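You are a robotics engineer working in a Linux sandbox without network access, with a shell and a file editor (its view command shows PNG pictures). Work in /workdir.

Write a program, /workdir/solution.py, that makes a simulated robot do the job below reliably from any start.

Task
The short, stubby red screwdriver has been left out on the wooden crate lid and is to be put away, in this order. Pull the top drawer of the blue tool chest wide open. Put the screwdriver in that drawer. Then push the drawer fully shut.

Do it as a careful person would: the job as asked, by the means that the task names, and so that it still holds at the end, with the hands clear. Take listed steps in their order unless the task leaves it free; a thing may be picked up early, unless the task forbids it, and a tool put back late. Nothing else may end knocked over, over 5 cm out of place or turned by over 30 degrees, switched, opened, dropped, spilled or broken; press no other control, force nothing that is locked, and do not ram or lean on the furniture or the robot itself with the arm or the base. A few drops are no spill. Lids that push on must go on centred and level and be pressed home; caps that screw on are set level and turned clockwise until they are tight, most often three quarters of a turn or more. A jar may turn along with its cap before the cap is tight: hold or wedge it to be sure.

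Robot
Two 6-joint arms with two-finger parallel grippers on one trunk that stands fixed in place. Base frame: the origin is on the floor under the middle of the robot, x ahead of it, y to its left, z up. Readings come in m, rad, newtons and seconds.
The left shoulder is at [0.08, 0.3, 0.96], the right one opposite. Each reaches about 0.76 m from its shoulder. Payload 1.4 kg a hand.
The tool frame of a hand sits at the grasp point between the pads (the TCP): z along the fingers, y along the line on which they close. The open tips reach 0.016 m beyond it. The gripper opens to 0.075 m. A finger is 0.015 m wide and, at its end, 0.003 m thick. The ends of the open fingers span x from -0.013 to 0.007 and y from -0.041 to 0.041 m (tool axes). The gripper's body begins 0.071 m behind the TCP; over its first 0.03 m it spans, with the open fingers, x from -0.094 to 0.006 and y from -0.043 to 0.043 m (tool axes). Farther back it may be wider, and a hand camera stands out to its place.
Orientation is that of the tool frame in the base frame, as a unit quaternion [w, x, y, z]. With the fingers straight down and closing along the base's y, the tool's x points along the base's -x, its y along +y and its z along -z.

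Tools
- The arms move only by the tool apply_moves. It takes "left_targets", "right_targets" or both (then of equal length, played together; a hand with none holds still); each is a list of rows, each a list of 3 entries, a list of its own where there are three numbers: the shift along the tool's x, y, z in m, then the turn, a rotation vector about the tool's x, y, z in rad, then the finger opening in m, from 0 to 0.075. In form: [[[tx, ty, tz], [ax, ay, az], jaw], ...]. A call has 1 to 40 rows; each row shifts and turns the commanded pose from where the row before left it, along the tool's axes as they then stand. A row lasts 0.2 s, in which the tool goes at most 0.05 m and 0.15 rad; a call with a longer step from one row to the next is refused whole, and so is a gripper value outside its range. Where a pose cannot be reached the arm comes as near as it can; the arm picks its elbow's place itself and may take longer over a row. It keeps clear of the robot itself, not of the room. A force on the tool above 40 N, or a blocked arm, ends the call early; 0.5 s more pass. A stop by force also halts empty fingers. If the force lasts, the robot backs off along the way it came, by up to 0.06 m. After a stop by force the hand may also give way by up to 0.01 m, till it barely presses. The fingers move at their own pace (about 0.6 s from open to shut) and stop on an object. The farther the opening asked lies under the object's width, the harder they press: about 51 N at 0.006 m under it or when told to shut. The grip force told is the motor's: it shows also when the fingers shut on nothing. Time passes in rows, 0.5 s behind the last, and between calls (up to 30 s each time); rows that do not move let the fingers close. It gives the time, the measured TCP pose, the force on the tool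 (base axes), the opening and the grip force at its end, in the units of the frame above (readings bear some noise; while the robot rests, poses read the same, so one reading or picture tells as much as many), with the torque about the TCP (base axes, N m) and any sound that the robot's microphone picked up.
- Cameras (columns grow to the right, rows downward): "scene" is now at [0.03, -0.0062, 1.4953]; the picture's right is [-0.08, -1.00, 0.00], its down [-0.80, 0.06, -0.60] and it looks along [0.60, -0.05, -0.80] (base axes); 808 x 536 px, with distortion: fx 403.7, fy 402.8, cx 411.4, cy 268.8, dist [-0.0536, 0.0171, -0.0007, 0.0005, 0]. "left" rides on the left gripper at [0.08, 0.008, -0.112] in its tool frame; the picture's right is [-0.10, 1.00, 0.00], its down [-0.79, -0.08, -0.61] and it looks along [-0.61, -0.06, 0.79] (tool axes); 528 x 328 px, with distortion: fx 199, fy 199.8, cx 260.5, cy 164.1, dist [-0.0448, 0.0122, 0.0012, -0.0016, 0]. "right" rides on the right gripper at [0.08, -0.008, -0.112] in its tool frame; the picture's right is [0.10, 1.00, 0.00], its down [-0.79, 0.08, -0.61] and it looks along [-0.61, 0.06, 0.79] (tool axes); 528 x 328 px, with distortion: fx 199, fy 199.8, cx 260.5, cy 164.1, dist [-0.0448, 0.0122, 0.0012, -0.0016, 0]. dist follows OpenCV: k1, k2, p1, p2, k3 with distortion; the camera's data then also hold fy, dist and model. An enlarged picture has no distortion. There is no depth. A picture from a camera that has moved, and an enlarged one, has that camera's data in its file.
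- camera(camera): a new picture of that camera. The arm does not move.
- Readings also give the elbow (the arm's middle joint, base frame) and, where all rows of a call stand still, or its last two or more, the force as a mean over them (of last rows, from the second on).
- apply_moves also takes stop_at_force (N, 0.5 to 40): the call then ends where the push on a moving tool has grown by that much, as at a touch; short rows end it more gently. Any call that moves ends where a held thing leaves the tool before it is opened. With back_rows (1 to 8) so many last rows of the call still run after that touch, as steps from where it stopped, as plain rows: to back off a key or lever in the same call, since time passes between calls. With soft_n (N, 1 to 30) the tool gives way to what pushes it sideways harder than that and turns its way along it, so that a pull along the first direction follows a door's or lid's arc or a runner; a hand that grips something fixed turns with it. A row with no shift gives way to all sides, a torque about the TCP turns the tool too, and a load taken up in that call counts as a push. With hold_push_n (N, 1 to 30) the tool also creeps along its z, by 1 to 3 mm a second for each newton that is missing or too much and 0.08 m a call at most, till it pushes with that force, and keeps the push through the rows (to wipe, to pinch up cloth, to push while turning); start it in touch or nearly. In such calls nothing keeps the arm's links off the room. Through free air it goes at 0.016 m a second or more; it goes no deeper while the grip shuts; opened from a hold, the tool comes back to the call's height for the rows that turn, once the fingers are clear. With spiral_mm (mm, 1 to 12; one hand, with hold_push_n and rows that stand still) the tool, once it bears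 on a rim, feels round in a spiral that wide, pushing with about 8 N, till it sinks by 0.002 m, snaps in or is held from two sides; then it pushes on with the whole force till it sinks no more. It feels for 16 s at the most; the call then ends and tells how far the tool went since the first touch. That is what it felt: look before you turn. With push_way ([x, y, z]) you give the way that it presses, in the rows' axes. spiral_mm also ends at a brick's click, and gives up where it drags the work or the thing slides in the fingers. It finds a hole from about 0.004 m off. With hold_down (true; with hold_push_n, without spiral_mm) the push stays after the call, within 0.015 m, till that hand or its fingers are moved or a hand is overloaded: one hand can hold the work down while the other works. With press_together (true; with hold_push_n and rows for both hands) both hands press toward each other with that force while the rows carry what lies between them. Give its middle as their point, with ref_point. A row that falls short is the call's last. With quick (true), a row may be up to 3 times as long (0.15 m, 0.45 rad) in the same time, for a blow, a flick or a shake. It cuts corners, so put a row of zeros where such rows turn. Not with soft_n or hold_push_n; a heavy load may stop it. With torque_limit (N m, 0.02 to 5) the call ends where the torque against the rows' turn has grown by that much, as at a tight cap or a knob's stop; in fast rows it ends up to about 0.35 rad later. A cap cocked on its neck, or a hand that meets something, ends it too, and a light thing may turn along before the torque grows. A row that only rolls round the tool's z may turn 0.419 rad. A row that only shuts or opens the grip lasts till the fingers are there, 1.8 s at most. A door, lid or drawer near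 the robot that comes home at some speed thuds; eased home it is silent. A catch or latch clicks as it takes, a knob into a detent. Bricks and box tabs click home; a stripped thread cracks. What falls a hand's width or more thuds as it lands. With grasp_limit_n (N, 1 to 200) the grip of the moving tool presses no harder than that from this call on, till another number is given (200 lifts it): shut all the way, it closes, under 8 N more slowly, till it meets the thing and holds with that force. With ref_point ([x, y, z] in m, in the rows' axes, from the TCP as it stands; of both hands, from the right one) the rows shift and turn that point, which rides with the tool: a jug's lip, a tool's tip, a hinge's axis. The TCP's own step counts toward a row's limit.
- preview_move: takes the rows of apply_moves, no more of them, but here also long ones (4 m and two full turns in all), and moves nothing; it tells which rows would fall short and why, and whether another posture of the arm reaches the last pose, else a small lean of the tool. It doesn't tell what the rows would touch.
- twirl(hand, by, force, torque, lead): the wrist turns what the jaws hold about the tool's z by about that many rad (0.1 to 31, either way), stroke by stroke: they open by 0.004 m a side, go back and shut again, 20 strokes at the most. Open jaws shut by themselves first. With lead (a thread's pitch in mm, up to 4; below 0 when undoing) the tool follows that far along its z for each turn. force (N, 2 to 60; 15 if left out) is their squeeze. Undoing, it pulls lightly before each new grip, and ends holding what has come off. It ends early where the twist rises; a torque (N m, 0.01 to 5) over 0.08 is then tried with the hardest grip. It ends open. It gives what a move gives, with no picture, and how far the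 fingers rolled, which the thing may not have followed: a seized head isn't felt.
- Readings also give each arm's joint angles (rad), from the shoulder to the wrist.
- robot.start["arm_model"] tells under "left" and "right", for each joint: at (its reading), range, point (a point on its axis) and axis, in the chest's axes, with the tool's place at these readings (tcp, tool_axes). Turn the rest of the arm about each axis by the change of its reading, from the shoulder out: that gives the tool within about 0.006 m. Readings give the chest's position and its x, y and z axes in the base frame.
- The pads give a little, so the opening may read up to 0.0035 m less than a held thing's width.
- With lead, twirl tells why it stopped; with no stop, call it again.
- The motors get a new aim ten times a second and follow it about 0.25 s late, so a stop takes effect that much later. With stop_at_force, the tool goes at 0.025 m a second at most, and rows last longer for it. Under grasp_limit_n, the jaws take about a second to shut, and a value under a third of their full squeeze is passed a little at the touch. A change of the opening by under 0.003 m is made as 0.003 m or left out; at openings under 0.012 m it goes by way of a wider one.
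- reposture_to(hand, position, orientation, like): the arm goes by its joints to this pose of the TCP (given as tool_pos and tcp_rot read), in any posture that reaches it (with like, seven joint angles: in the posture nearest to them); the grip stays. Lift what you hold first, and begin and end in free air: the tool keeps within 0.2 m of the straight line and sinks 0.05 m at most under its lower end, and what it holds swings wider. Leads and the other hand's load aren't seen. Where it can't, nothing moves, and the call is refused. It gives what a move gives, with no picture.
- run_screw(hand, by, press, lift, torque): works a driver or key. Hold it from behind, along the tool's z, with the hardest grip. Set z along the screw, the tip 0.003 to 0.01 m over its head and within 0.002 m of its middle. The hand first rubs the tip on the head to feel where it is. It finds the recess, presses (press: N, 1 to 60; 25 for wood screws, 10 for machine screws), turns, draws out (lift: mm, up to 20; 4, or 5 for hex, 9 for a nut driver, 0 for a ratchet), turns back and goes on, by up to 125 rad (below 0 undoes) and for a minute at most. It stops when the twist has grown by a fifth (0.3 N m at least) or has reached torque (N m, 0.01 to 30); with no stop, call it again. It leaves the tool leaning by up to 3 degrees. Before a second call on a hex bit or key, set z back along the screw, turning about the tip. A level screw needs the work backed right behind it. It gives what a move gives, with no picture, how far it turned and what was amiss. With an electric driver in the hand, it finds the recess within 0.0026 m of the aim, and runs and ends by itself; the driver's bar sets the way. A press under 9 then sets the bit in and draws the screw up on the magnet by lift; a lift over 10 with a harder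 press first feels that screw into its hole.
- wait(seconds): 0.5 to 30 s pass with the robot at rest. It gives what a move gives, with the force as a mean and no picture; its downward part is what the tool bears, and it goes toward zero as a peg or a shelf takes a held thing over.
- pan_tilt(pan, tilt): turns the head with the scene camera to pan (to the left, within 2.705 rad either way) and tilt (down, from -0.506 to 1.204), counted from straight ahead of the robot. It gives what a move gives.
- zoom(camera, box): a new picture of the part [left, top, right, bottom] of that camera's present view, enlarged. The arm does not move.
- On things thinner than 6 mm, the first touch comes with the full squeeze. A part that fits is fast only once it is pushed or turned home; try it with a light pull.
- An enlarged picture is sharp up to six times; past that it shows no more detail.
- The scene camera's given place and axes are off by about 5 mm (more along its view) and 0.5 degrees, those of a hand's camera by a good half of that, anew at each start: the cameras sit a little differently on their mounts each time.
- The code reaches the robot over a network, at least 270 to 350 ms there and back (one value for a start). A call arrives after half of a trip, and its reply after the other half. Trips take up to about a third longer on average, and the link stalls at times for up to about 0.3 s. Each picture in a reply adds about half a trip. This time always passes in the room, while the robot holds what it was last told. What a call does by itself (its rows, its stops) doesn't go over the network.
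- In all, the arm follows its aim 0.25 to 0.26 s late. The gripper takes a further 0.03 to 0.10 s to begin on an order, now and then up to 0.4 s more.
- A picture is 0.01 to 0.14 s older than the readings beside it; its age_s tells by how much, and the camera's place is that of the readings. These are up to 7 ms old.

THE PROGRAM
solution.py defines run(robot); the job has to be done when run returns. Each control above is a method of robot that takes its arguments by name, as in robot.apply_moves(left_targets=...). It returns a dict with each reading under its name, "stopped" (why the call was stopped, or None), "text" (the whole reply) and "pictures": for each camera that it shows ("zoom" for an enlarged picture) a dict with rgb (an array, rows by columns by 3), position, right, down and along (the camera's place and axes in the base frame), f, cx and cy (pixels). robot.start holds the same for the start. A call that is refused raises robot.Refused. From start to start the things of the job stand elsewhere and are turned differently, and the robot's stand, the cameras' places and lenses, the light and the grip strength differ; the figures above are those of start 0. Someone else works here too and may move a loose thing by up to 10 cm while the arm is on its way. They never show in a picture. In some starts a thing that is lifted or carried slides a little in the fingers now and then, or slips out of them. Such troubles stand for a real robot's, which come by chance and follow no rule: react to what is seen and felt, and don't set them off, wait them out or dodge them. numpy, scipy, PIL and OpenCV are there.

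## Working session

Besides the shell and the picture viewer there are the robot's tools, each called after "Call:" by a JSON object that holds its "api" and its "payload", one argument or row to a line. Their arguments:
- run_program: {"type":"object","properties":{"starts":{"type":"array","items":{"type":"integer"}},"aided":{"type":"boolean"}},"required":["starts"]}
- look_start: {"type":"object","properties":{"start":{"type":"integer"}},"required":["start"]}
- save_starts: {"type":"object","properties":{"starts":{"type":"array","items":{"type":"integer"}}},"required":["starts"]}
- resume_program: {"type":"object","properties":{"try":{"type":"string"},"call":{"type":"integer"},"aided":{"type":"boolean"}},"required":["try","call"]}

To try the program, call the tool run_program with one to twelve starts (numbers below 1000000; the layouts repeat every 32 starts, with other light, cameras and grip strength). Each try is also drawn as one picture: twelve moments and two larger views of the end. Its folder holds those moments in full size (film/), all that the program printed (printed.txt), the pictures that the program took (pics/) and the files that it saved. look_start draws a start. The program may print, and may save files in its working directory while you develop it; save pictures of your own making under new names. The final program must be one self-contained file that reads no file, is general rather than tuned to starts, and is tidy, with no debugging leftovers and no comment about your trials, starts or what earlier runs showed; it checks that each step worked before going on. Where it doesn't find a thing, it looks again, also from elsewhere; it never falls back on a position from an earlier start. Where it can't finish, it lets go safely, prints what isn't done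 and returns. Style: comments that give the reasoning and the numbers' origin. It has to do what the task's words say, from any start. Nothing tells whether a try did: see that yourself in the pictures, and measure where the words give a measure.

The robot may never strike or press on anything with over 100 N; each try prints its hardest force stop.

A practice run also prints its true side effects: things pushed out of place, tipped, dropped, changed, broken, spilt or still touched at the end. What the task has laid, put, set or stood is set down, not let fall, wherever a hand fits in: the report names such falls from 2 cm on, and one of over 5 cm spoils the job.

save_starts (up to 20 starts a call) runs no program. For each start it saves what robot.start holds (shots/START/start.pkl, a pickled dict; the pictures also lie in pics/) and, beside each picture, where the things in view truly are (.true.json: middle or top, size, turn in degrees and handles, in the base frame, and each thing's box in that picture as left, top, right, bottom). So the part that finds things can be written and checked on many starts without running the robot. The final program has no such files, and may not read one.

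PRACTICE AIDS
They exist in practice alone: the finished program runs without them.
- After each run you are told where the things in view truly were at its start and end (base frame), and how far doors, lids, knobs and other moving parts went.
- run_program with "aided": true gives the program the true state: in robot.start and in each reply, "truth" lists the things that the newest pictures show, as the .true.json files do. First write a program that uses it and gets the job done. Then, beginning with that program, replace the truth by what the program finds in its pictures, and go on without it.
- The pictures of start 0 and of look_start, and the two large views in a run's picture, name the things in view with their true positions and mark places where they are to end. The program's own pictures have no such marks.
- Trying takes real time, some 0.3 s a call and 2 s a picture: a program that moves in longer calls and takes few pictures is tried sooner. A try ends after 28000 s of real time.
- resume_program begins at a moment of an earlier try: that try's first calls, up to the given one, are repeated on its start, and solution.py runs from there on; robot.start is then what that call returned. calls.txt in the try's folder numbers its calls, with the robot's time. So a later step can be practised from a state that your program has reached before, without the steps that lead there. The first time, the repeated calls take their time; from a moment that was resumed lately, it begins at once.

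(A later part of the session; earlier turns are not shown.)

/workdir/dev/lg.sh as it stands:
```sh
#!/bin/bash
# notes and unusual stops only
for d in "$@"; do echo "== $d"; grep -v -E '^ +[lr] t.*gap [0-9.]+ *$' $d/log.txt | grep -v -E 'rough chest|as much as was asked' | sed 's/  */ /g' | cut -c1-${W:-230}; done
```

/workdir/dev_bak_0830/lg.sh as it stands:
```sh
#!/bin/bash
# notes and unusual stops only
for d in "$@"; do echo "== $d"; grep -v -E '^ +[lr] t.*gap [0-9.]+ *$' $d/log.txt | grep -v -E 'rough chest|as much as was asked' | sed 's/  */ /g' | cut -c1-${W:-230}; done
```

```bash
cd /workdir; cat dev/t33.py; python3 dev/t33.py 019; for s in 64 68 70; do dev/lg.sh runs/020_start$s; done; python3 dev/vs.py 3 420 'runs/020_start{64,68,70}/v*hand.png' 2>&1 | tail -1; cat dev/vs.py
```

```text
import glob,re,sys,numpy as np
def nums(s): return np.array([float(x) for x in re.findall(r'-?\d+\.?\d*(?:e-?\d+)?',s)])
rows=[]
for f in sorted(sum([glob.glob(f'/workdir/runs/{r}_start*/log.txt') for r in sys.argv[1:]],[])):
    L=open(f).read().split('\n');g=None;sh=None
    for i,l in enumerate(L):
        if l.startswith('grasp'): g=nums(l)
        if l.startswith('touch'):
            t=nums(l)
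            pt=nums(L[i-1].split(' p ')[1])[:3]
        if l.startswith('shut on'):
            sh=nums(l); ps=nums(L[i-1].split(' p ')[1])[:3]
            if sh[0]<.002: rows.append((abs(g[3]),f.split('/')[-2],g[:5],'MISS',(ps-pt)*1000)); sh=None
        if l.startswith('held') and sh is not None:
            h=nums(l);grip,a=h[:3],h[3:]
            n=np.array([a[2],0,-a[0]]);n*=np.sign(n[2])/np.linalg.norm(n)
            depth=max((np.array([x,0,.016])-grip)@n for x in(-.01,.007))
            rows.append((abs(g[3]),f.split('/')[-2],g[:5],'depth %.1f gap %.1f seen %s'%(depth*1000,sh[0]*1000,'None' not in L[i-1]),(ps-pt)*1000));sh=None
np.set_printoptions(precision=2,suppress=True)
for r in sorted(rows,key=lambda r:r[0]): print(*r[1:])
019_start29 [ 0.  0. 45.  0.  0.] depth 12.8 gap 34.7 seen True [-2.6 -0.3  2.6]
019_start30 [180.   0.  40.   0.   0.] depth 11.1 gap 35.4 seen True [0.3 0.3 5.2]
019_start45 [ 0.  0. 45.  0.  0.] depth 11.0 gap 35.8 seen True [-2.2 -1.7  5.3]
019_start48 [180.     0.    45.     0.     0.06] depth 9.2 gap 5.2 seen False [ 7.5 -0.7  0.4]
019_start53 [ 0. 15. 40.  0.  0.] depth 11.2 gap 38.5 seen True [ 6.4 -1.2  2.6]
019_start41 [180.  30.  45.   5.   0.] depth 16.0 gap 38.6 seen True [5.5 0.4 0.6]
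019_start44 [  0. -15.  35.  -5.   0.] depth 10.5 gap 39.6 seen True [ 2.6  8.9 -0.5]
019_start31 [  0.   0.   0. -15.   0.] depth 3.3 gap 34.3 seen True [ 1.   0.1 -3.5]
019_start58 [180.   0.  45.  15.   0.] depth 13.7 gap 33.5 seen True [ 2.4 -0.7 -2. ]
019_start38 [  0.   0.   0. -20.   0.] depth 2.4 gap 34.7 seen True [ 0.3 -0.6 -3.1]
019_start32 [ 0.  0.  0. 25.  0.] depth 3.6 gap 34.7 seen True [-0.4 -0.1 -3.9]
019_start32 [180.   0.   0.  25.   0.] depth 5.8 gap 33.4 seen True [-2.  -0.2 -5.9]
019_start36 [ 0.  0.  0. 30.  0.] depth 2.2 gap 35.2 seen True [ 2.4  0.4 -4.6]
== runs/020_start64
chest [ 0.7886 -0.3534 0.9084] 0.0041
pinch [ 0.789 -0.4334 0.916 ] [ 0.9781 0.004 -0.2079]
pinched [ 0.8152 -0.4345 0.911 ] 0.0274
drawer 0.3770 0.0276
found scene [0.6532 0.387 0.8165] -83.7364 r 0.5996
grasp [ 0. 0. 0. 20.] 0 [0.6506 0.3888 0.8264]
hand sees [0.6745 0.3879 0.8144] [21.4 0.8 -2.1] [-82. -8.] 0.8032
grasp [ 0. 0. 0. 25.] 0 [0.6709 0.3894 0.8266]
touch True [-2.9 -1.1 7.7]
hand sees [0.6715 0.3926 0.8152] [-3.1 4.7 0.8] [-82. -8.] 0.8248
missing [-0.1 5.8 -6.9]
shut on 0.0346 0.0330
hand sees [0.6452 0.3855 0.8511] [-2.2 -0.2 -0.8] [-82. -8.] 0.7947
held [0.0038 0.0002 0.0146] [-0.9883 -0.0481 0.1446]
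stow 0.0129 [ 0.5904 -0.1003 0.8819] [ 0.6844 -0.2957 -0.6665] fall 0.0034 room 0.1800 0.4205
hand sees [ 0.5242 -0.0729 0.9825] [-1.6 0.6 -1.8] [-104. -0.] 0.7761
held [0.0041 0.0002 0.0147] [-0.9911 -0.0498 0.1234]
floor True [ 3.3 -3.7 9.6]
red near drawer [ 0.6055 -0.1501 0.8685]
drawer 0.0012 0.0266
shut check 0.0012 [-0.0108 0.0013 -0.0386]
== runs/020_start68
chest [ 0.7901 -0.3665 0.9232] 0.0022
pinch [ 0.7902 -0.4265 0.916 ] [ 0.9781 0.0022 -0.2079]
pinched [ 0.8182 -0.427 0.9079] 0.0275
drawer 0.3808 0.0274
found scene [0.7162 0.3962 0.8165] -106.9415 r 0.6631
grasp [ 0. 0. -10. 30.] 0 [0.7112 0.3985 0.8322]
hand sees [0.706 0.4005 0.8144] [-10.2 4.3 -2.1] [-105. -8.] 0.7387
grasp [ 0. 0. 0. 30.] 0 [0.702 0.4037 0.8289]
touch True [-4.2 1.8 2.1]
hand sees [0.7062 0.3987 0.8143] [ 0.2 -1.8 -0.2] [-105. -8.] 0.7806
missing [ 4.4 -3.6 -2.3]
shut on 0.0347 0.0330
hand sees [0.6731 0.4016 0.8463] [-1.2 1.5 -1.6] [-104. -6.] 0.7448
held [-0.005 -0.0001 0.016 ] [-0.9927 -0.032 0.1167]
stow 0.0075 [ 0.5552 -0.0983 0.8827] [ 0.5519 -0.3392 -0.7618] fall 0.0034 room 0.1800 0.2392
hand sees [ 0.5031 -0.0755 0.9921] [-2.3 0.2 -1.6] [-99. 11.] 0.7978
held [-0.0047 -0.0001 0.0161] [-0.9941 -0.0322 0.1036]
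floor True [ 3.4 -0.2 1.6]
red near drawer [ 0.5697 -0.103 0.8685]
drawer 0.0026 0.0266
shut check 0.0026 [-1.362 0.3961 0.8085]
== runs/020_start70
chest [ 0.7905 -0.3625 0.9047] -0.0089
pinch [ 0.7898 -0.4425 0.916 ] [ 0.9781 -0.0087 -0.2079]
pinched [ 0.8111 -0.4424 0.9037] 0.0270
drawer 0.3793 0.0264
found scene [0.6169 0.3997 0.8165] 95.9767 r 0.5656
grasp [ 0. 0. 0. -15.] 0 [0.6153 0.3976 0.8239]
hand sees [0.6336 0.419 0.8088] [16.7 19.3 -7.7] [96. -2.] 0.7878
grasp [ 0. 0. 0. -20.] 0 [0.6314 0.4167 0.8187]
touch True [-2.6 -0.2 9.1]
hand sees [0.6303 0.414 0.8113] [-3.3 -5. 2.5] [97. -3.] 0.7600
missing [-0.6 -4.8 -6.7]
shut on 0.0342 0.0330
hand sees [0.6132 0.4095 0.85 ] [-0.5 -1.4 -1.3] [99. -2.] 0.7104
held [ 0.0028 -0.0002 0.0132] [-0.9989 0.0461 0.0012]
stow 0.0104 [ 0.5909 -0.1031 0.882 ] [ 0.6972 -0.2913 -0.655 ] fall 0.0043 room 0.1796 0.4369
hand sees [ 0.5274 -0.0729 1.003 ] [1. 0.1 0.4] [-105. 9.] 0.7913
held [ 0.0031 -0.0002 0.0136] [-0.999 0.0441 0.0051]
floor True [ 3.8 -2.1 13.8]
red near drawer [ 0.6228 -0.156 0.8685]
drawer 0.0026 0.0261
shut check 0.0026 [-1.0217 -0.2358 0.2911]
IndexError: list index out of range
import sys,glob,cv2,numpy as np
fs=[]
for a in sys.argv[3:]: fs+=sorted(glob.glob(a))
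cols,w=int(sys.argv[1]),int(sys.argv[2]);ims=[]
for f in fs:
    i=cv2.imread(f);i=cv2.resize(i,(w,int(w*328/528)),interpolation=cv2.INTER_AREA)
    cv2.putText(i,f.split('/')[-2].split('start')[-1]+' '+f.split('/')[-1][:-4],(3,14),0,0.5,(0,255,255),1);ims.append(i)
h=ims[0].shape[0];W=np.zeros((h*((len(ims)+cols-1)//cols),w*cols,3),np.uint8)
for k,i in enumerate(ims):W[(k//cols)*h:(k//cols+1)*h,(k%cols)*w:(k%cols+1)*w]=i
cv2.imwrite('/workdir/pics/a.png',W)
```

```bash
cd /workdir; grep -l "held thing left" runs/*/log.txt runs/*/printed.txt 2>/dev/null | while read f; do echo == $f; grep -B4 "held thing left" $f | grep -v "^hand" | sed 's/  */ /g' | cut -c1-170; grep "^grasp" $f | head -2 | tail -1; done
```

```text
== runs/011_start0/log.txt
touch True [-3.4147 -0.5861 -0.3074]
 l t92 p [0.6647 0.3934 0.8325] lag [ -2.5 7.5 -15.7] F [-4.1 -1.3 3.8] gap 0.0347 
shut on 0.0347 0.0330
 l t94 p [0.6413 0.3873 0.8662] lag [ 3.3 3. 13. ] F [-0.5 0.5 0.3] gap 0.0000 stopped in row 7 (left hand): the held thing left the tool; the commanded pose is now the m
grasp [ 0.  0.  0. 25.] 0 [0.6655 0.3931 0.8339]
== runs/012_start12/log.txt
 l t106 p [0.6065 0.2601 0.8505] lag [ 6.8 2.4 16.6] F [ 0.1 0.3 -2. ] gap 0.0340 
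held [-0.0032 -0. 0.0078] [-0.9618 -0. 0.2738]
stow 0.0173 [ 0.5816 -0.0937 0.8816] [ 0.6686 -0.2139 -0.7122] fall 0.0080
 l t111 p [0.6176 0.257 0.9871] lag [-103.4 -329.1 26.7] F [0. 0.5 1.3] gap 0.0000 stopped in row 6 (left hand): the held thing left the tool; the commanded pose is now t
--
 l t155 p [0.6192 0.2332 0.8415] lag [ 5. -3.2 17.8] F [ 0.8 0.1 -2.3] gap 0.0359 
held [-0.0055 -0. 0.0102] [ 0.8897 0. -0.4566]
stow 0.0109 [ 0.5782 -0.1278 0.8813] [ 0.4818 -0.4777 -0.7346] fall 0.0066
 l t160 p [0.623 0.2336 0.8555] lag [ -93.1 -313.5 159.5] F [ 0.6 -0.5 1.1] gap 0.0000 stopped in row 1 (left hand): the held thing left the tool; the commanded pose is n
grasp [  0.   0.   5. -10.] 0 [0.6053 0.2433 0.8219]
== runs/019_start32/log.txt
 l t86 p [0.6404 0.3873 0.8671] lag [ 3. 1.9 16.3] F [14.7 1.3 -1.4] gap 0.0347 
held [-0. -0. 0.0136] [-0.985 0.024 0.1711]
stow 0.0029 [ 0.5916 -0.1298 0.8816] [ 0.4843 -0.5213 -0.7026] fall 0.0036 room 0.0600 0.2822
 l t91 p [0.6438 0.3887 0.9542] lag [-101.1 -465.8 59.5] F [0.3 0.7 1.6] gap 0.0000 stopped in row 5 (left hand): the held thing left the tool; the commanded pose is now 
grasp [ 0.  0.  0. 25.] 0 [0.6686 0.3926 0.829 ]
```

```bash
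cd /workdir; python3 dev/vs.py 3 420 'runs/020_start64/v*hand.png' 'runs/020_start68/v*hand.png' 'runs/020_start70/v*hand.png' 
```

```text
(no output)
```

View /workdir/pics/a.png

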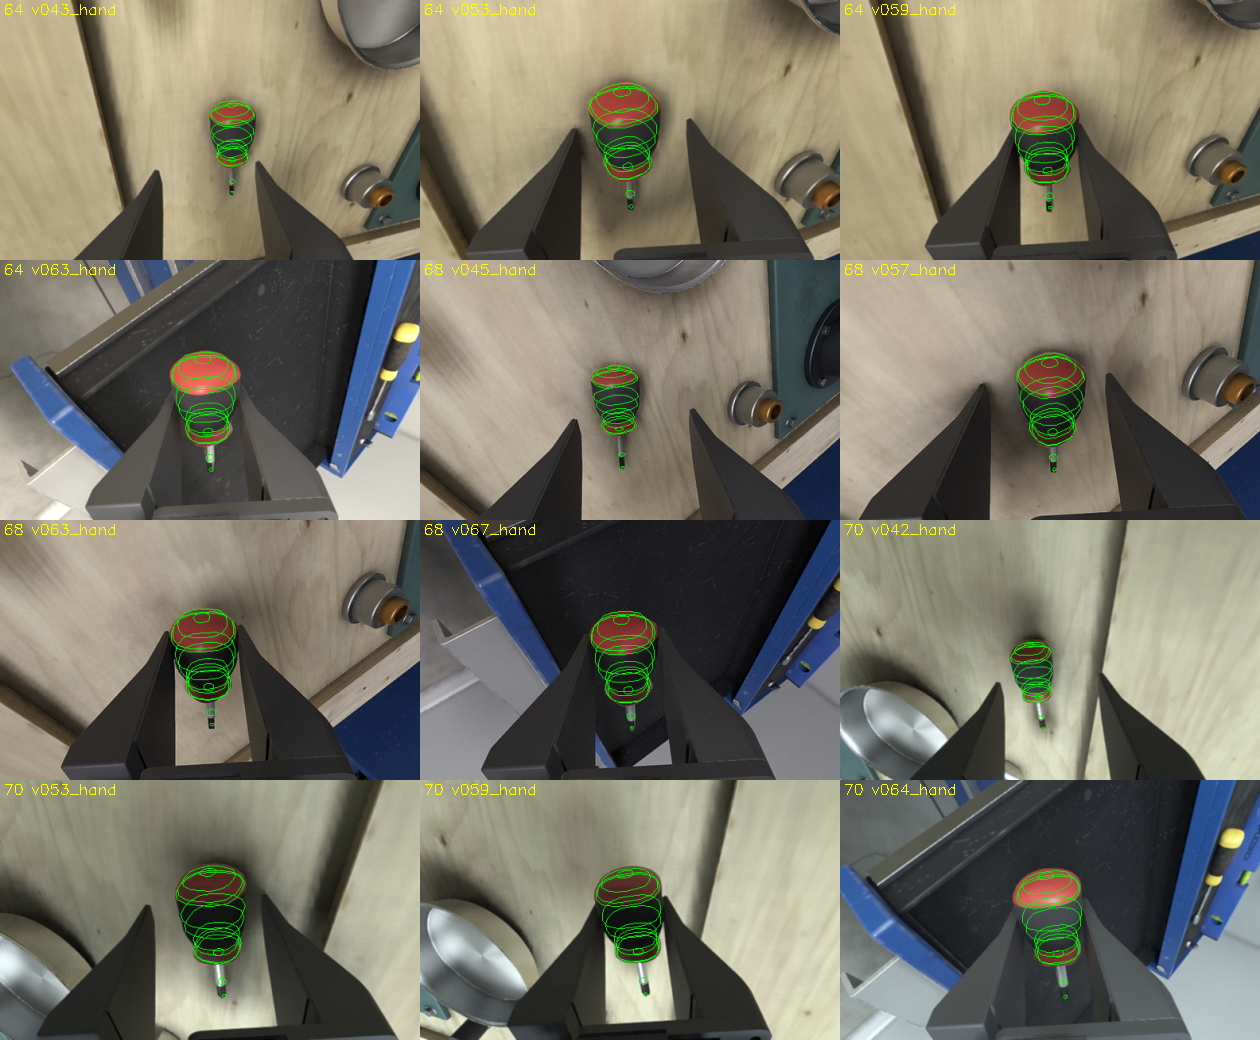

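Call:
{"api": "run_program", "payload": {
  "starts": [129,130,131,133,135,136,138,139,142,143,145,146]
}}

```text
start 129: the program ran to its end; ended at 196 s after 118 calls; force stops 0; side effects: none; picture: runs/021_start129/film.png
truly, at the start (base frame, m): top tool chest drawer middle [0.961, -0.21, 0.872], slid to 0.0 (shut 0.0, open 0.375); stubby screwdriver middle [0.725, 0.391, 0.816], turned 13.0 degrees
truly, at the end (base frame, m): top tool chest drawer middle [0.961, -0.21, 0.872], slid to 0.0001 (shut 0.0, open 0.375); stubby screwdriver middle [0.989, -0.105, 0.868], turned -70.0 degrees
truly, parts that move: top tool chest drawer slides from 0 (shut) to 375 (open) mm: 0 at the start, 0 to 375 on the way, 0.1 at the end; second tool chest drawer slides from 0 (shut) to 375 (open) mm: 0 at the start, 0 to 0 on the way, 0 at the end; third tool chest drawer slides from 0 (shut) to 375 (open) mm: 0 at the start, 0 to 0 on the way, 0 at the end; fourth tool chest drawer slides from 0 (shut) to 375 (open) mm: 0 at the start, 0 to 0 on the way, 0 at the end; bronze bush slides from 0 (shut) to 12 (open) mm: 0 at the start, 0 to 0 on the way, 0 at the end; press ram slides from 0 (shut) to 60 (open) mm: -0 at the start, -0 to -0 on the way, -0 at the end; press button slides from 0 (shut) to 6 (open) mm: -0 at the start, -0 to -0 on the way, -0 at the end
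The screwdriver is in the top drawer, and the drawer is shut.

start 130: the program ran to its end; ended at 173 s after 94 calls; force stops 0; side effects: none; picture: runs/021_start130/film.png
truly, at the start (base frame, m): top tool chest drawer middle [0.961, -0.26, 0.872], slid to 0.0 (shut 0.0, open 0.375); stubby screwdriver middle [0.685, 0.384, 0.816], turned -96.0 degrees
truly, at the end (base frame, m): top tool chest drawer middle [0.961, -0.26, 0.872], slid to 0.0003 (shut 0.0, open 0.375); stubby screwdriver middle [0.977, -0.046, 0.869], turned -108.0 degrees; adjustable spanner middle [0.64, 0.734, 0.808], turned -65.0 degrees
truly, parts that move: top tool chest drawer slides from 0 (shut) to 375 (open) mm: 0 at the start, 0 to 375 on the way, 0.3 at the end; second tool chest drawer slides from 0 (shut) to 375 (open) mm: 0 at the start, 0 to 0 on the way, 0 at the end; third tool chest drawer slides from 0 (shut) to 375 (open) mm: 0 at the start, 0 to 0 on the way, 0 at the end; fourth tool chest drawer slides from 0 (shut) to 375 (open) mm: 0 at the start, 0 to 0 on the way, 0 at the end; bronze bush slides from 0 (shut) to 12 (open) mm: 0 at the start, 0 to 0 on the way, 0 at the end; press button slides from 0 (shut) to 6 (open) mm: -0 at the start, -0 to -0 on the way, -0 at the end; press ram slides from 0 (shut) to 60 (open) mm: -0 at the start, -0 to -0 on the way, -0 at the end
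The screwdriver is in the top drawer, and the drawer is shut.

start 131: the program ran to its end; ended at 155 s after 90 calls; force stops 0; side effects: none; picture: runs/021_start131/film.png
truly, at the start (base frame, m): top tool chest drawer middle [0.961, -0.26, 0.872], slid to 0.0 (shut 0.0, open 0.375); stubby screwdriver middle [0.66, 0.424, 0.816], turned 139.0 degrees
truly, at the end (base frame, m): top tool chest drawer middle [0.961, -0.26, 0.872], slid to 0.0002 (shut 0.0, open 0.375); stubby screwdriver middle [0.955, -0.119, 0.868], turned 88.0 degrees; adjustable spanner middle [0.692, 0.71, 0.808], turned -65.0 degrees
truly, parts that move: top tool chest drawer slides from 0 (shut) to 375 (open) mm: 0 at the start, 0 to 375 on the way, 0.2 at the end; second tool chest drawer slides from 0 (shut) to 375 (open) mm: 0 at the start, 0 to 0 on the way, 0 at the end; third tool chest drawer slides from 0 (shut) to 375 (open) mm: 0 at the start, 0 to 0 on the way, 0 at the end; fourth tool chest drawer slides from 0 (shut) to 375 (open) mm: 0 at the start, 0 to 0 on the way, 0 at the end; bronze bush slides from 0 (shut) to 12 (open) mm: 0 at the start, 0 to 0 on the way, 0 at the end; press button slides from 0 (shut) to 6 (open) mm: -0 at the start, -0 to -0 on the way, -0 at the end; press ram slides from 0 (shut) to 60 (open) mm: -0 at the start, -0 to -0 on the way, -0 at the end
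The screwdriver is in the top drawer, and the drawer is shut.

start 133: the program ran to its end; ended at 156 s after 96 calls; force stops 0; side effects: none; picture: runs/021_start133/film.png
truly, at the start (base frame, m): top tool chest drawer middle [0.961, -0.26, 0.872], slid to 0.0 (shut 0.0, open 0.375); stubby screwdriver middle [0.625, 0.488, 0.816], turned -145.0 degrees
truly, at the end (base frame, m): top tool chest drawer middle [0.961, -0.26, 0.872], slid to 0.0001 (shut 0.0, open 0.375); stubby screwdriver middle [0.955, -0.018, 0.869], turned 93.0 degrees
truly, parts that move: top tool chest drawer slides from 0 (shut) to 375 (open) mm: 0 at the start, 0 to 375 on the way, 0.1 at the end; second tool chest drawer slides from 0 (shut) to 375 (open) mm: 0 at the start, 0 to 0 on the way, 0 at the end; third tool chest drawer slides from 0 (shut) to 375 (open) mm: 0 at the start, 0 to 0 on the way, 0 at the end; fourth tool chest drawer slides from 0 (shut) to 375 (open) mm: 0 at the start, 0 to 0 on the way, 0 at the end; bronze bush slides from 0 (shut) to 12 (open) mm: 0 at the start, 0 to 0 on the way, 0 at the end; press button slides from 0 (shut) to 6 (open) mm: -0 at the start, -0 to -0 on the way, -0 at the end; press ram slides from 0 (shut) to 60 (open) mm: -0 at the start, -0 to -0 on the way, -0 at the end
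The screwdriver is in the top drawer, and the drawer is shut.

start 135: the program ran to its end; ended at 154 s after 88 calls; force stops 0; side effects: none; picture: runs/021_start135/film.png
truly, at the start (base frame, m): top tool chest drawer middle [0.911, -0.21, 0.872], slid to 0.0 (shut 0.0, open 0.375); stubby screwdriver middle [0.614, 0.485, 0.816], turned -112.0 degrees; bronze bush middle [0.8, 0.45, 0.832], slid to 0.0 (shut 0.0, open 0.012); rod gland middle [0.8, 0.45, 0.815], turned -90.0 degrees
truly, at the end (base frame, m): top tool chest drawer middle [0.911, -0.21, 0.872], slid to 0.0001 (shut 0.0, open 0.375); stubby screwdriver middle [0.918, -0.054, 0.869], turned 113.0 degrees; adjustable spanner middle [0.59, 0.794, 0.808], turned -65.0 degrees; nut driver middle [0.835, -0.212, 0.975], turned -91.0 degrees; steel parts dish middle [0.73, 0.664, 0.821], turned -90.0 degrees; bronze bush middle [0.8, 0.45, 0.832], slid to 0.0 (shut 0.0, open 0.012)
truly, parts that move: top tool chest drawer slides from 0 (shut) to 375 (open) mm: 0 at the start, 0 to 375 on the way, 0.1 at the end; bronze bush slides from 0 (shut) to 12 (open) mm: 0 at the start, 0 to 0 on the way, 0 at the end; second tool chest drawer slides from 0 (shut) to 375 (open) mm: 0 at the start, 0 to 0 on the way, 0 at the end; third tool chest drawer slides from 0 (shut) to 375 (open) mm: 0 at the start, 0 to 0 on the way, 0 at the end; fourth tool chest drawer slides from 0 (shut) to 375 (open) mm: 0 at the start, 0 to 0 on the way, 0 at the end; press button slides from 0 (shut) to 6 (open) mm: -0 at the start, -0 to -0 on the way, -0 at the end; press ram slides from 0 (shut) to 60 (open) mm: -0 at the start, -0 to -0 on the way, -0 at the end
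The screwdriver is in the top drawer, and the drawer is shut.

start 136: the program ran to its end; ended at 153 s after 92 calls; force stops 0; side effects: none; picture: runs/021_start136/film.png
truly, at the start (base frame, m): top tool chest drawer middle [0.911, -0.26, 0.872], slid to 0.0 (shut 0.0, open 0.375); stubby screwdriver middle [0.639, 0.349, 0.816], turned -125.0 degrees; bronze bush middle [0.8, 0.4, 0.832], slid to 0.0 (shut 0.0, open 0.012); rod gland middle [0.8, 0.4, 0.815], turned -90.0 degrees; nut driver middle [0.835, -0.262, 0.975], turned -91.0 degrees
truly, at the end (base frame, m): top tool chest drawer middle [0.911, -0.26, 0.872], slid to 0.0001 (shut 0.0, open 0.375); stubby screwdriver middle [0.888, -0.019, 0.868], turned 101.0 degrees; adjustable spanner middle [0.656, 0.71, 0.808], turned -65.0 degrees; nut driver middle [0.835, -0.262, 0.975], turned -91.0 degrees
truly, parts that move: top tool chest drawer slides from 0 (shut) to 375 (open) mm: 0 at the start, 0 to 375 on the way, 0.1 at the end; bronze bush slides from 0 (shut) to 12 (open) mm: 0 at the start, 0 to 0 on the way, 0 at the end; second tool chest drawer slides from 0 (shut) to 375 (open) mm: 0 at the start, 0 to 0 on the way, 0 at the end; third tool chest drawer slides from 0 (shut) to 375 (open) mm: 0 at the start, 0 to 0 on the way, 0 at the end; fourth tool chest drawer slides from 0 (shut) to 375 (open) mm: 0 at the start, 0 to 0 on the way, 0 at the end; press ram slides from 0 (shut) to 60 (open) mm: -0 at the start, -0 to -0 on the way, -0 at the end; press button slides from 0 (shut) to 6 (open) mm: -0 at the start, -0 to -0 on the way, -0 at the end
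The screwdriver is in the top drawer, and the drawer is shut.

start 138: the program ran to its end; ended at 153 s after 89 calls; force stops 0; side effects: none; picture: runs/021_start138/film.png
truly, at the start (base frame, m): top tool chest drawer middle [0.961, -0.26, 0.872], slid to 0.0 (shut 0.0, open 0.375); stubby screwdriver middle [0.642, 0.374, 0.816], turned -66.0 degrees
truly, at the end (base frame, m): top tool chest drawer middle [0.961, -0.26, 0.872], slid to 0.0001 (shut 0.0, open 0.375); stubby screwdriver middle [0.969, -0.041, 0.869], turned -94.0 degrees; adjustable spanner middle [0.671, 0.71, 0.808], turned -65.0 degrees
truly, parts that move: top tool chest drawer slides from 0 (shut) to 375 (open) mm: 0 at the start, 0 to 375 on the way, 0.1 at the end; second tool chest drawer slides from 0 (shut) to 375 (open) mm: 0 at the start, 0 to 0 on the way, 0 at the end; third tool chest drawer slides from 0 (shut) to 375 (open) mm: 0 at the start, 0 to 0 on the way, 0 at the end; fourth tool chest drawer slides from 0 (shut) to 375 (open) mm: 0 at the start, 0 to 0 on the way, 0 at the end; bronze bush slides from 0 (shut) to 12 (open) mm: 0 at the start, 0 to 0 on the way, 0 at the end; press button slides from 0 (shut) to 6 (open) mm: -0 at the start, -0 to -0 on the way, -0 at the end; press ram slides from 0 (shut) to 60 (open) mm: -0 at the start, -0 to -0 on the way, -0 at the end
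The screwdriver is in the top drawer, and the drawer is shut.

start 139: the program ran to its end; ended at 154 s after 95 calls; force stops 0; side effects: none; picture: runs/021_start139/film.png
truly, at the start (base frame, m): top tool chest drawer middle [0.961, -0.26, 0.872], slid to 0.0 (shut 0.0, open 0.375); stubby screwdriver middle [0.728, 0.403, 0.816], turned 8.0 degrees; adjustable spanner middle [0.64, 0.675, 0.808], turned -65.0 degrees
truly, at the end (base frame, m): top tool chest drawer middle [0.961, -0.26, 0.872], slid to 0.0001 (shut 0.0, open 0.375); stubby screwdriver middle [1.009, -0.033, 0.869], turned -64.0 degrees; adjustable spanner middle [0.64, 0.675, 0.808], turned -65.0 degrees
truly, parts that move: top tool chest drawer slides from 0 (shut) to 375 (open) mm: 0 at the start, 0 to 375 on the way, 0.1 at the end; second tool chest drawer slides from 0 (shut) to 375 (open) mm: 0 at the start, 0 to 0 on the way, 0 at the end; third tool chest drawer slides from 0 (shut) to 375 (open) mm: 0 at the start, 0 to 0 on the way, 0 at the end; fourth tool chest drawer slides from 0 (shut) to 375 (open) mm: 0 at the start, 0 to 0 on the way, 0 at the end; bronze bush slides from 0 (shut) to 12 (open) mm: 0 at the start, 0 to 0 on the way, 0 at the end; press button slides from 0 (shut) to 6 (open) mm: -0 at the start, -0 to -0 on the way, -0 at the end; press ram slides from 0 (shut) to 60 (open) mm: -0 at the start, -0 to -0 on the way, -0 at the end
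The screwdriver is in the top drawer, and the drawer is shut.

start 142: the program ran to its end; ended at 156 s after 85 calls; force stops 0; side effects: none; picture: runs/021_start142/film.png
truly, at the start (base frame, m): top tool chest drawer middle [0.961, -0.26, 0.872], slid to 0.0 (shut 0.0, open 0.375); stubby screwdriver middle [0.65, 0.422, 0.816], turned 103.0 degrees
truly, at the end (base frame, m): top tool chest drawer middle [0.961, -0.26, 0.872], slid to 0.0002 (shut 0.0, open 0.375); stubby screwdriver middle [0.996, -0.04, 0.869], turned -84.0 degrees; adjustable spanner middle [0.64, 0.681, 0.808], turned -65.0 degrees
truly, parts that move: top tool chest drawer slides from 0 (shut) to 375 (open) mm: 0 at the start, 0 to 375 on the way, 0.2 at the end; second tool chest drawer slides from 0 (shut) to 375 (open) mm: 0 at the start, 0 to 0 on the way, 0 at the end; third tool chest drawer slides from 0 (shut) to 375 (open) mm: 0 at the start, 0 to 0 on the way, 0 at the end; fourth tool chest drawer slides from 0 (shut) to 375 (open) mm: 0 at the start, 0 to 0 on the way, 0 at the end; bronze bush slides from 0 (shut) to 12 (open) mm: 0 at the start, 0 to 0 on the way, 0 at the end; press button slides from 0 (shut) to 6 (open) mm: -0 at the start, -0 to -0 on the way, -0 at the end; press ram slides from 0 (shut) to 60 (open) mm: -0 at the start, -0 to -0 on the way, -0 at the end
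The screwdriver is in the top drawer, and the drawer is shut.

start 143: the program ran to its end; ended at 158 s after 92 calls; force stops 0; side effects: none; picture: runs/021_start143/film.png
truly, at the start (base frame, m): top tool chest drawer middle [0.961, -0.21, 0.872], slid to 0.0 (shut 0.0, open 0.375); stubby screwdriver middle [0.627, 0.548, 0.816], turned 64.0 degrees
truly, at the end (base frame, m): top tool chest drawer middle [0.961, -0.21, 0.872], slid to 0.0002 (shut 0.0, open 0.375); stubby screwdriver middle [0.97, 0.012, 0.868], turned -46.0 degrees
truly, parts that move: top tool chest drawer slides from 0 (shut) to 375 (open) mm: 0 at the start, 0 to 375 on the way, 0.2 at the end; second tool chest drawer slides from 0 (shut) to 375 (open) mm: 0 at the start, 0 to 0 on the way, 0 at the end; third tool chest drawer slides from 0 (shut) to 375 (open) mm: 0 at the start, 0 to 0 on the way, 0 at the end; fourth tool chest drawer slides from 0 (shut) to 375 (open) mm: 0 at the start, 0 to 0 on the way, 0 at the end; bronze bush slides from 0 (shut) to 12 (open) mm: 0 at the start, 0 to 0 on the way, 0 at the end; press button slides from 0 (shut) to 6 (open) mm: -0 at the start, -0 to -0 on the way, -0 at the end; press ram slides from 0 (shut) to 60 (open) mm: -0 at the start, -0 to -0 on the way, -0 at the end
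The screwdriver is in the top drawer, and the drawer is shut.

start 145: the program ran to its end; ended at 189 s after 108 calls; force stops 0; side effects: none; picture: runs/021_start145/film.png
truly, at the start (base frame, m): top tool chest drawer middle [0.961, -0.21, 0.872], slid to 0.0 (shut 0.0, open 0.375); stubby screwdriver middle [0.661, 0.393, 0.816], turned 170.0 degrees
truly, at the end (base frame, m): top tool chest drawer middle [0.961, -0.21, 0.872], slid to 0.0001 (shut 0.0, open 0.375); stubby screwdriver middle [0.974, -0.002, 0.868], turned 114.0 degrees
truly, parts that move: top tool chest drawer slides from 0 (shut) to 375 (open) mm: 0 at the start, 0 to 375 on the way, 0.1 at the end; second tool chest drawer slides from 0 (shut) to 375 (open) mm: 0 at the start, 0 to 0 on the way, 0 at the end; third tool chest drawer slides from 0 (shut) to 375 (open) mm: 0 at the start, 0 to 0 on the way, 0 at the end; fourth tool chest drawer slides from 0 (shut) to 375 (open) mm: 0 at the start, 0 to 0 on the way, 0 at the end; bronze bush slides from 0 (shut) to 12 (open) mm: 0 at the start, 0 to 0 on the way, 0 at the end; press ram slides from 0 (shut) to 60 (open) mm: -0 at the start, -0 to -0 on the way, -0 at the end; press button slides from 0 (shut) to 6 (open) mm: -0 at the start, -0 to -0 on the way, -0 at the end
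The screwdriver is in the top drawer, and the drawer is shut.

start 146: the program ran to its end; ended at 172 s after 93 calls; force stops 0; side effects: none; picture: runs/021_start146/film.png
truly, at the start (base frame, m): top tool chest drawer middle [0.961, -0.26, 0.872], slid to 0.0 (shut 0.0, open 0.375); adjustable spanner middle [0.64, 0.676, 0.808], turned -65.0 degrees
truly, at the end (base frame, m): top tool chest drawer middle [0.961, -0.26, 0.872], slid to 0.0001 (shut 0.0, open 0.375); stubby screwdriver middle [0.985, -0.037, 0.868], turned -96.0 degrees; adjustable spanner middle [0.64, 0.676, 0.808], turned -65.0 degrees; steel parts dish middle [0.78, 0.546, 0.821], turned -90.0 degrees
truly, parts that move: top tool chest drawer slides from 0 (shut) to 375 (open) mm: 0 at the start, 0 to 375 on the way, 0.1 at the end; second tool chest drawer slides from 0 (shut) to 375 (open) mm: 0 at the start, 0 to 0 on the way, 0 at the end; third tool chest drawer slides from 0 (shut) to 375 (open) mm: 0 at the start, 0 to 0 on the way, 0 at the end; fourth tool chest drawer slides from 0 (shut) to 375 (open) mm: 0 at the start, 0 to 0 on the way, 0 at the end; bronze bush slides from 0 (shut) to 12 (open) mm: 0 at the start, 0 to 0 on the way, 0 at the end; press button slides from 0 (shut) to 6 (open) mm: -0 at the start, -0 to -0 on the way, -0 at the end; press ram slides from 0 (shut) to 60 (open) mm: -0 at the start, -0 to -0 on the way, -0 at the end
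The screwdriver is in the top drawer, and the drawer is shut.
```

```bash
cd /workdir; W=200 dev/lg.sh runs/021_start129 runs/021_start145; grep -h "^floor" runs/021_*/log.txt | tr '\n' ';'; python3 dev/t33.py 021
```

```text
== runs/021_start129
chest [ 0.8035 -0.217 0.9147] -0.0015
pinch [ 0.8034 -0.277 0.916 ] [ 0.9635 0.1684 -0.2079]
pinched [ 0.8043 -0.276 0.9197] 0.0277
drawer 0.3758 0.0274
found scene [0.7062 0.3851 0.8165] 12.6703 r 0.6520
grasp [ 0. 0. 45. 0.] 0 [0.7 0.3837 0.8163]
hand sees [0.712 0.3876 0.8218] [5.7 2.4 5.3] [ 14. -13.] 0.8743
grasp [ 0. 0. 45. 0.] 0 [0.7058 0.386 0.8216]
touch True [3.8 0.4 0.9]
hand sees [0.7077 0.3918 0.8222] [-4.2 4.3 0.4] [ 16. -11.] 0.9170
missing [-8. 3.7 -0.6]
slid [-7.5 2.9 -0.7]
shut on 0.0333 0.0330
 l t91 p [0.6796 0.3776 0.8594] lag [ 3.9 2.7 17.6] F [-0.3 -0.1 0.3] gap 0.0000 stopped in row 6 (left hand): the held thing left the tool; the commanded pose is now the measured one 
found scene [0.683 0.3725 0.8165] 17.8907 r 0.6274
grasp [ 0. 0. 35. 0.] 0 [0.6776 0.3708 0.8171]
hand sees [0.6889 0.3733 0.8226] [5.9 0.7 6.1] [16. -8.] 0.8237
grasp [ 0. 0. 40. 0.] 0 [0.6831 0.3716 0.8228]
touch True [-2.8 -2. 15.8]
hand sees [0.6863 0.3757 0.8199] [-2.7 2.5 -2.6] [ 13. -11.] 0.9042
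missing [ 0.1 4.8 -18.4]
shut on 0.0325 0.0330
hand sees [0.6571 0.3619 0.8501] [ 1.3 -3.9 1.5] [ -2. -19.] 0.8062
held [0.0113 0.0008 0.0109] [-0.5392 -0.2851 0.7925]
stow 0.0280 [ 0.5861 -0.1289 0.8837] [ 0.3298 -0.779 -0.5333] fall 0.0006 room 0.1801 0.4707
hand sees [ 0.5565 -0.0422 0.9855] [-0.6 -0.1 -1.6] [-73. -2.] 0.8678
held [ 0.0124 -0.0003 0.0118] [-0.5225 0.0747 0.8494]
stow 0.0280 [ 0.597 -0.0945 0.8871] [ 0.4786 -0.5781 -0.6608] fall 0.0036 room 0.1800 0.3915
hand sees [ 0.5515 -0.028 0.9999] [-3.7 -0.8 0.2] [-88. -13.] 0.8791
held [0.0111 0.0011 0.0105] [-0.639 -0.2231 0.7362]
stow 0.0280 [ 0.5916 -0.0926 0.8851] [ 0.4835 -0.5549 -0.677 ] fall 0.0035 room 0.1800 0.3710
hand sees [ 0.5451 -0.028 1.0031] [-4. -0.8 -1.1] [-84. -11.] 0.8951
held [0.0108 0.001 0.01 ] [-0.6658 -0.1767 0.7249]
floor True [ 3. -2.8 6.6]
red near drawer [ 0.6087 -0.0973 0.8685]
drawer 0.0011 0.0272
shut check 0.0011 [-0.024 -0.0076 0.0024]
== runs/021_start145
chest [ 0.7995 -0.2002 0.9148] 0.0007
pinch [ 0.7995 -0.2402 0.916 ] [ 0.9632 0.1706 -0.2079]
pinched [ 0.8072 -0.239 0.9174] 0.0276
drawer 0.3767 0.0276
found scene [0.6826 0.3981 0.8165] 169.9307 r 0.6304
grasp [180. 0. 40. 0.] 0 [0.6766 0.3991 0.8168]
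hand sees [0.7805 0.4144 0.8042] [ 97.9 16.3 -12.3] [170. -3.] 0.6951
found scene [0.7791 0.4269 0.8165] 170.8961 r 0.7303
grasp [180. 0. 45. 10.] 0.0600 [0.7137 0.4358 0.8192]
hand sees [0.7806 0.4153 0.8035] [ 1.5 -11.6 -13. ] [169. -4.] 0.7614
grasp [180. 0. 45. 10.] 0.0600 [0.7154 0.4273 0.8062]
touch True [-0.3 -0.4 6.8]
hand sees [0.7828 0.4164 0.8059] [2.2 1.1 2.4] [170. -5.] 0.7227
missing [ 2.3 -0.1 -4.4]
shut on 0.0052 0.0052
hand sees None None None None
held [-0.0424 0.0015 0.0535] [ 0.7467 -0.0243 -0.6647]
stow 0.0277 [0.5658 0.0456 0.8973] [ 0.3618 -0.3984 -0.8428] fall 0.0032 room 0.4331 0.1802
hand sees None None None None
held [-0.0424 0.0015 0.0535] [ 0.7467 -0.0243 -0.6647]
floor True [ 19.5 -5.8 -33. ]
red near drawer [0.5908 0.0151 0.8685]
drawer 0.0013 0.0270
shut check 0.0013 [ 0.0334 0.0161 -0.3221]
floor True [ 3.  -2.8  6.6];floor True [ 2.1 -1.3  1.1];floor True [ 0.7 -1.9 -0.3];floor True [ 3.6 -3.6 -6.3];floor True [ 0.9 -1.6  6.2];floor True [ 1.7 -2.2 -4. ];floor True [ 2.8 -2.6 -5.6];floor True [12.7 -9.1  3.5];floor True [ 3.5 -2.6 -2.4];floor True [10.4 -6.8 -1.2];floor True [ 19.5  -5.8 -33. ];floor True [ 1.2 -0.8  6.9];021_start129 [ 0.  0. 40.  0.  0.] depth -0.7 gap 32.5 seen True [ 8.5  1.1 -1.4]
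021_start131 [180.  15.  45.   0.   0.] depth 11.5 gap 36.2 seen True [-0.8  0.3  4.7]
021_start133 [180.   0.  35.   0.   0.] depth 8.8 gap 35.2 seen True [-2.2 -1.   3.1]
021_start136 [180.   0.  40.   0.   0.] depth 9.8 gap 35.0 seen True [7.1 5.7 3.1]
021_start139 [ 0.  0. 40.  0.  0.] depth 8.2 gap 35.0 seen True [-1.8  0.1  8.4]
021_start143 [ 0.  0. 40.  0.  0.] depth 12.5 gap 33.5 seen True [1.4 4.9 0.7]
021_start135 [180.   0.  45.  -5.   0.] depth 13.4 gap 37.0 seen True [-2.7  1.9  0.6]
021_start145 [180.     0.    45.    10.     0.06] depth 4.8 gap 5.2 seen False [ 0.5  0.1 -0.9]
021_start130 [ 0.  0.  0. 15.  0.] depth 8.0 gap 35.5 seen True [-2.9  0.5 -2.7]
021_start138 [ 0.  0. 10. 15.  0.] depth 5.7 gap 35.4 seen True [ 0.5  0.  -3.5]
021_start142 [  0.   0.   0. -20.   0.] depth 4.3 gap 34.6 seen True [-0.9  0.1 -4.3]
021_start146 [  0.   0.  10. -30.   0.] depth 5.8 gap 35.2 seen True [-0.3  1.4 -6.5]
```

```bash
cd /workdir; sed -n '/^found/,$p' runs/021_start129/log.txt | sed 's/  */ /g' | cut -c1-130 | sed -n 1,66p; python3 dev/vs.py 4 320 'runs/021_start129/v*.png'
```

```text
found scene [0.7062 0.3851 0.8165] 12.6703 r 0.6520
grasp [ 0. 0. 45. 0.] 0 [0.7 0.3837 0.8163]
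 l t60 p [0.6785 0.3749 0.8781] lag [-0.9 3.8 -6.4] F [-13.5 -1. -0.2] gap 0.0560 
hand sees [0.712 0.3876 0.8218] [5.7 2.4 5.3] [ 14. -13.] 0.8743
grasp [ 0. 0. 45. 0.] 0 [0.7058 0.386 0.8216]
 l t63 p [0.6914 0.378 0.8567] lag [ 1.4 4.7 -2.8] F [-13.6 -1. 0.1] gap 0.0560 
 l t64 p [0.6971 0.3818 0.8418] lag [ 1.9 6.8 -2.7] F [-9.4 -1.9 -0.6] gap 0.0560 
 l t65 p [0.7032 0.384 0.8313] lag [ 0.8 7.9 -3.2] F [-11.1 -2.3 0.6] gap 0.0560 
 l t66 p [0.7031 0.3845 0.8287] lag [ 0.9 7.4 -3.6] F [-7.9 -1.5 0.8] gap 0.0560 
 l t67 p [0.7036 0.3847 0.8271] lag [ 0.4 7.2 -5. ] F [-9. -0.8 1.3] gap 0.0560 
 l t68 p [0.7061 0.3853 0.8288] lag [-2.1 6.6 -9.7] F [-2.1 -1.8 1.7] gap 0.0560 
 l t69 p [0.7064 0.3855 0.8257] lag [-2.4 6.4 -9.6] F [-0.9 -1. 2. ] gap 0.0560 
 l t70 p [0.7073 0.3858 0.8241] lag [ -3.3 6.1 -11. ] F [ 4.5 -0.4 1.9] gap 0.0560 
 l t71 p [0.7075 0.3862 0.8232] lag [ -3.5 5.7 -13.1] F [-4. -0.8 3.2] gap 0.0560 
 l t72 p [0.7083 0.3861 0.8229] lag [ -4.3 5.8 -15.8] F [ 1.7 -1. 3.2] gap 0.0560 
 l t73 p [0.7087 0.3861 0.8226] lag [ -4.7 5.8 -18.5] F [ 1.1 -0.3 3.1] gap 0.0560 
 l t74 p [0.7096 0.3864 0.8225] lag [ -5.6 5.5 -21.4] F [ 0.1 -0.9 4.2] gap 0.0560 
touch True [3.8 0.4 0.9]
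hand sees [0.7077 0.3918 0.8222] [-4.2 4.3 0.4] [ 16. -11.] 0.9170
missing [-8. 3.7 -0.6]
 l t77 p [0.7091 0.3872 0.8226] lag [-13.1 8.4 -21.5] F [ 7.8 -0.3 4.6] gap 0.0560 
slid [-7.5 2.9 -0.7]
 l t78 p [0.7092 0.3874 0.8233] lag [-13.2 8.2 -13.2] F [ 5.8 -0.6 -0.1] gap 0.0560 
 l t79 p [0.7091 0.3874 0.8233] lag [-13.1 8.2 -10.2] F [ 5.4 -0.2 0.7] gap 0.0560 
 l t80 p [0.7087 0.3875 0.8237] lag [-12.7 8.1 -7.6] F [ 4.3 -1.3 -0.1] gap 0.0560 
 l t81 p [0.707 0.3873 0.8232] lag [-11. 8.3 -4.1] F [-6.3 -1.2 0. ] gap 0.0560 
 l t82 p [0.7053 0.3871 0.8238] lag [-9.3 8.5 -1.7] F [ 0.9 -0.8 -0.5] gap 0.0560 
 l t83 p [0.7035 0.3869 0.8243] lag [-7.5 8.7 0.8] F [-0.2 -0.4 -1.7] gap 0.0560 
 l t84 p [0.7009 0.3868 0.8245] lag [-4.9 8.8 3.6] F [ 8.3 0.9 -2.2] gap 0.0560 
 l t85 p [0.7 0.3872 0.8248] lag [-4. 8.4 6.3] F [ 2.2 -0.9 -2.2] gap 0.0560 
 l t86 p [0.6979 0.3872 0.8249] lag [-1.9 8.4 9.2] F [ 9.8 0.4 -2.9] gap 0.0560 
 l t88 p [0.6947 0.3872 0.8243] lag [1.3 8.4 9.8] F [-2.9 -1.1 0.2] gap 0.0333 
shut on 0.0333 0.0330
 l t91 p [0.6796 0.3776 0.8594] lag [ 3.9 2.7 17.6] F [-0.3 -0.1 0.3] gap 0.0000 stopped in row 6 (left hand): the held thing left
 l t96 p [0.2366 0.5994 0.9612] lag [ -7.6 -4.5 -11.2] F [1.9 0.6 0.2] gap 0.0000 
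found scene [0.683 0.3725 0.8165] 17.8907 r 0.6274
grasp [ 0. 0. 35. 0.] 0 [0.6776 0.3708 0.8171]
 l t106 p [0.6634 0.3668 0.8834] lag [-2.9 -1.6 -9.1] F [-12.7 -0.3 -0.6] gap 0.0563 
hand sees [0.6889 0.3733 0.8226] [5.9 0.7 6.1] [16. -8.] 0.8237
grasp [ 0. 0. 40. 0.] 0 [0.6831 0.3716 0.8228]
 l t109 p [0.674 0.3692 0.8633] lag [-2.4 -0.8 -7.6] F [6.2 0.2 0.9] gap 0.0563 
 l t110 p [0.6747 0.3692 0.848 ] lag [ -1.2 -0.5 -12.1] F [ 2.2 -0.3 1.1] gap 0.0563 
 l t112 p [0.678 0.369 0.8391] lag [ 0.7 1.2 -18.9] F [-9.5 -1.1 2.9] gap 0.0563 
 l t112 p [0.6781 0.3692 0.839 ] lag [ 0.6 1. -21.8] F [-7.3 -0.4 4.5] gap 0.0563 
 l t114 p [0.6782 0.369 0.8387] lag [ 0.5 1.2 -24.5] F [-5. -0.4 5.1] gap 0.0563 
 l t114 p [0.6782 0.3694 0.8384] lag [ 0.5 0.8 -27.2] F [-3.7 0.1 6.3] gap 0.0563 
 l t116 p [0.6803 0.3696 0.8386] lag [ -1.6 0.6 -30.4] F [-0.4 0. 7.3] gap 0.0563 
touch True [-2.8 -2. 15.8]
hand sees [0.6863 0.3757 0.8199] [-2.7 2.5 -2.6] [ 13. -11.] 0.9042
missing [ 0.1 4.8 -18.4]
 l t118 p [0.6824 0.3692 0.8373] lag [ -3.7 1. -46.7] F [ 2.2 0.4 12.5] gap 0.0563 
 l t120 p [0.6888 0.3707 0.8372] lag [-10.1 -0.5 -46.6] F [-5.8 -0.8 8.3] gap 0.0325 
shut on 0.0325 0.0330
 l t122 p [0.6588 0.3663 0.8656] lag [ 4.6 -0.3 13.6] F [11. 0.9 -0.5] gap 0.0325 
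hand sees [0.6571 0.3619 0.8501] [ 1.3 -3.9 1.5] [ -2. -19.] 0.8062
held [0.0113 0.0008 0.0109] [-0.5392 -0.2851 0.7925]
stow 0.0280 [ 0.5861 -0.1289 0.8837] [ 0.3298 -0.779 -0.5333] fall 0.0006 room 0.1801 0.4707
 l t132 p [ 0.5525 -0.0404 1.002 ] lag [-1.4 -5.9 5.4] F [-0.8 0.1 -2.6] gap 0.0322 
hand sees [ 0.5565 -0.0422 0.9855] [-0.6 -0.1 -1.6] [-73. -2.] 0.8678
held [ 0.0124 -0.0003 0.0118] [-0.5225 0.0747 0.8494]
stow 0.0280 [ 0.597 -0.0945 0.8871] [ 0.4786 -0.5781 -0.6608] fall 0.0036 room 0.1800 0.3915
 l t138 p [ 0.5487 -0.0302 1.0152] lag [-0.6 -5.2 4.3] F [-6.7 4.8 -6.1] gap 0.0322 
hand sees [ 0.5515 -0.028 0.9999] [-3.7 -0.8 0.2] [-88. -13.] 0.8791
held [0.0111 0.0011 0.0105] [-0.639 -0.2231 0.7362]
stow 0.0280 [ 0.5916 -0.0926 0.8851] [ 0.4835 -0.5549 -0.677 ] fall 0.0035 room 0.1800 0.3710
 l t144 p [ 0.5426 -0.0305 1.0177] lag [-0.2 -5.6 0.8] F [-3.5 2.9 -3.3] gap 0.0322 
```

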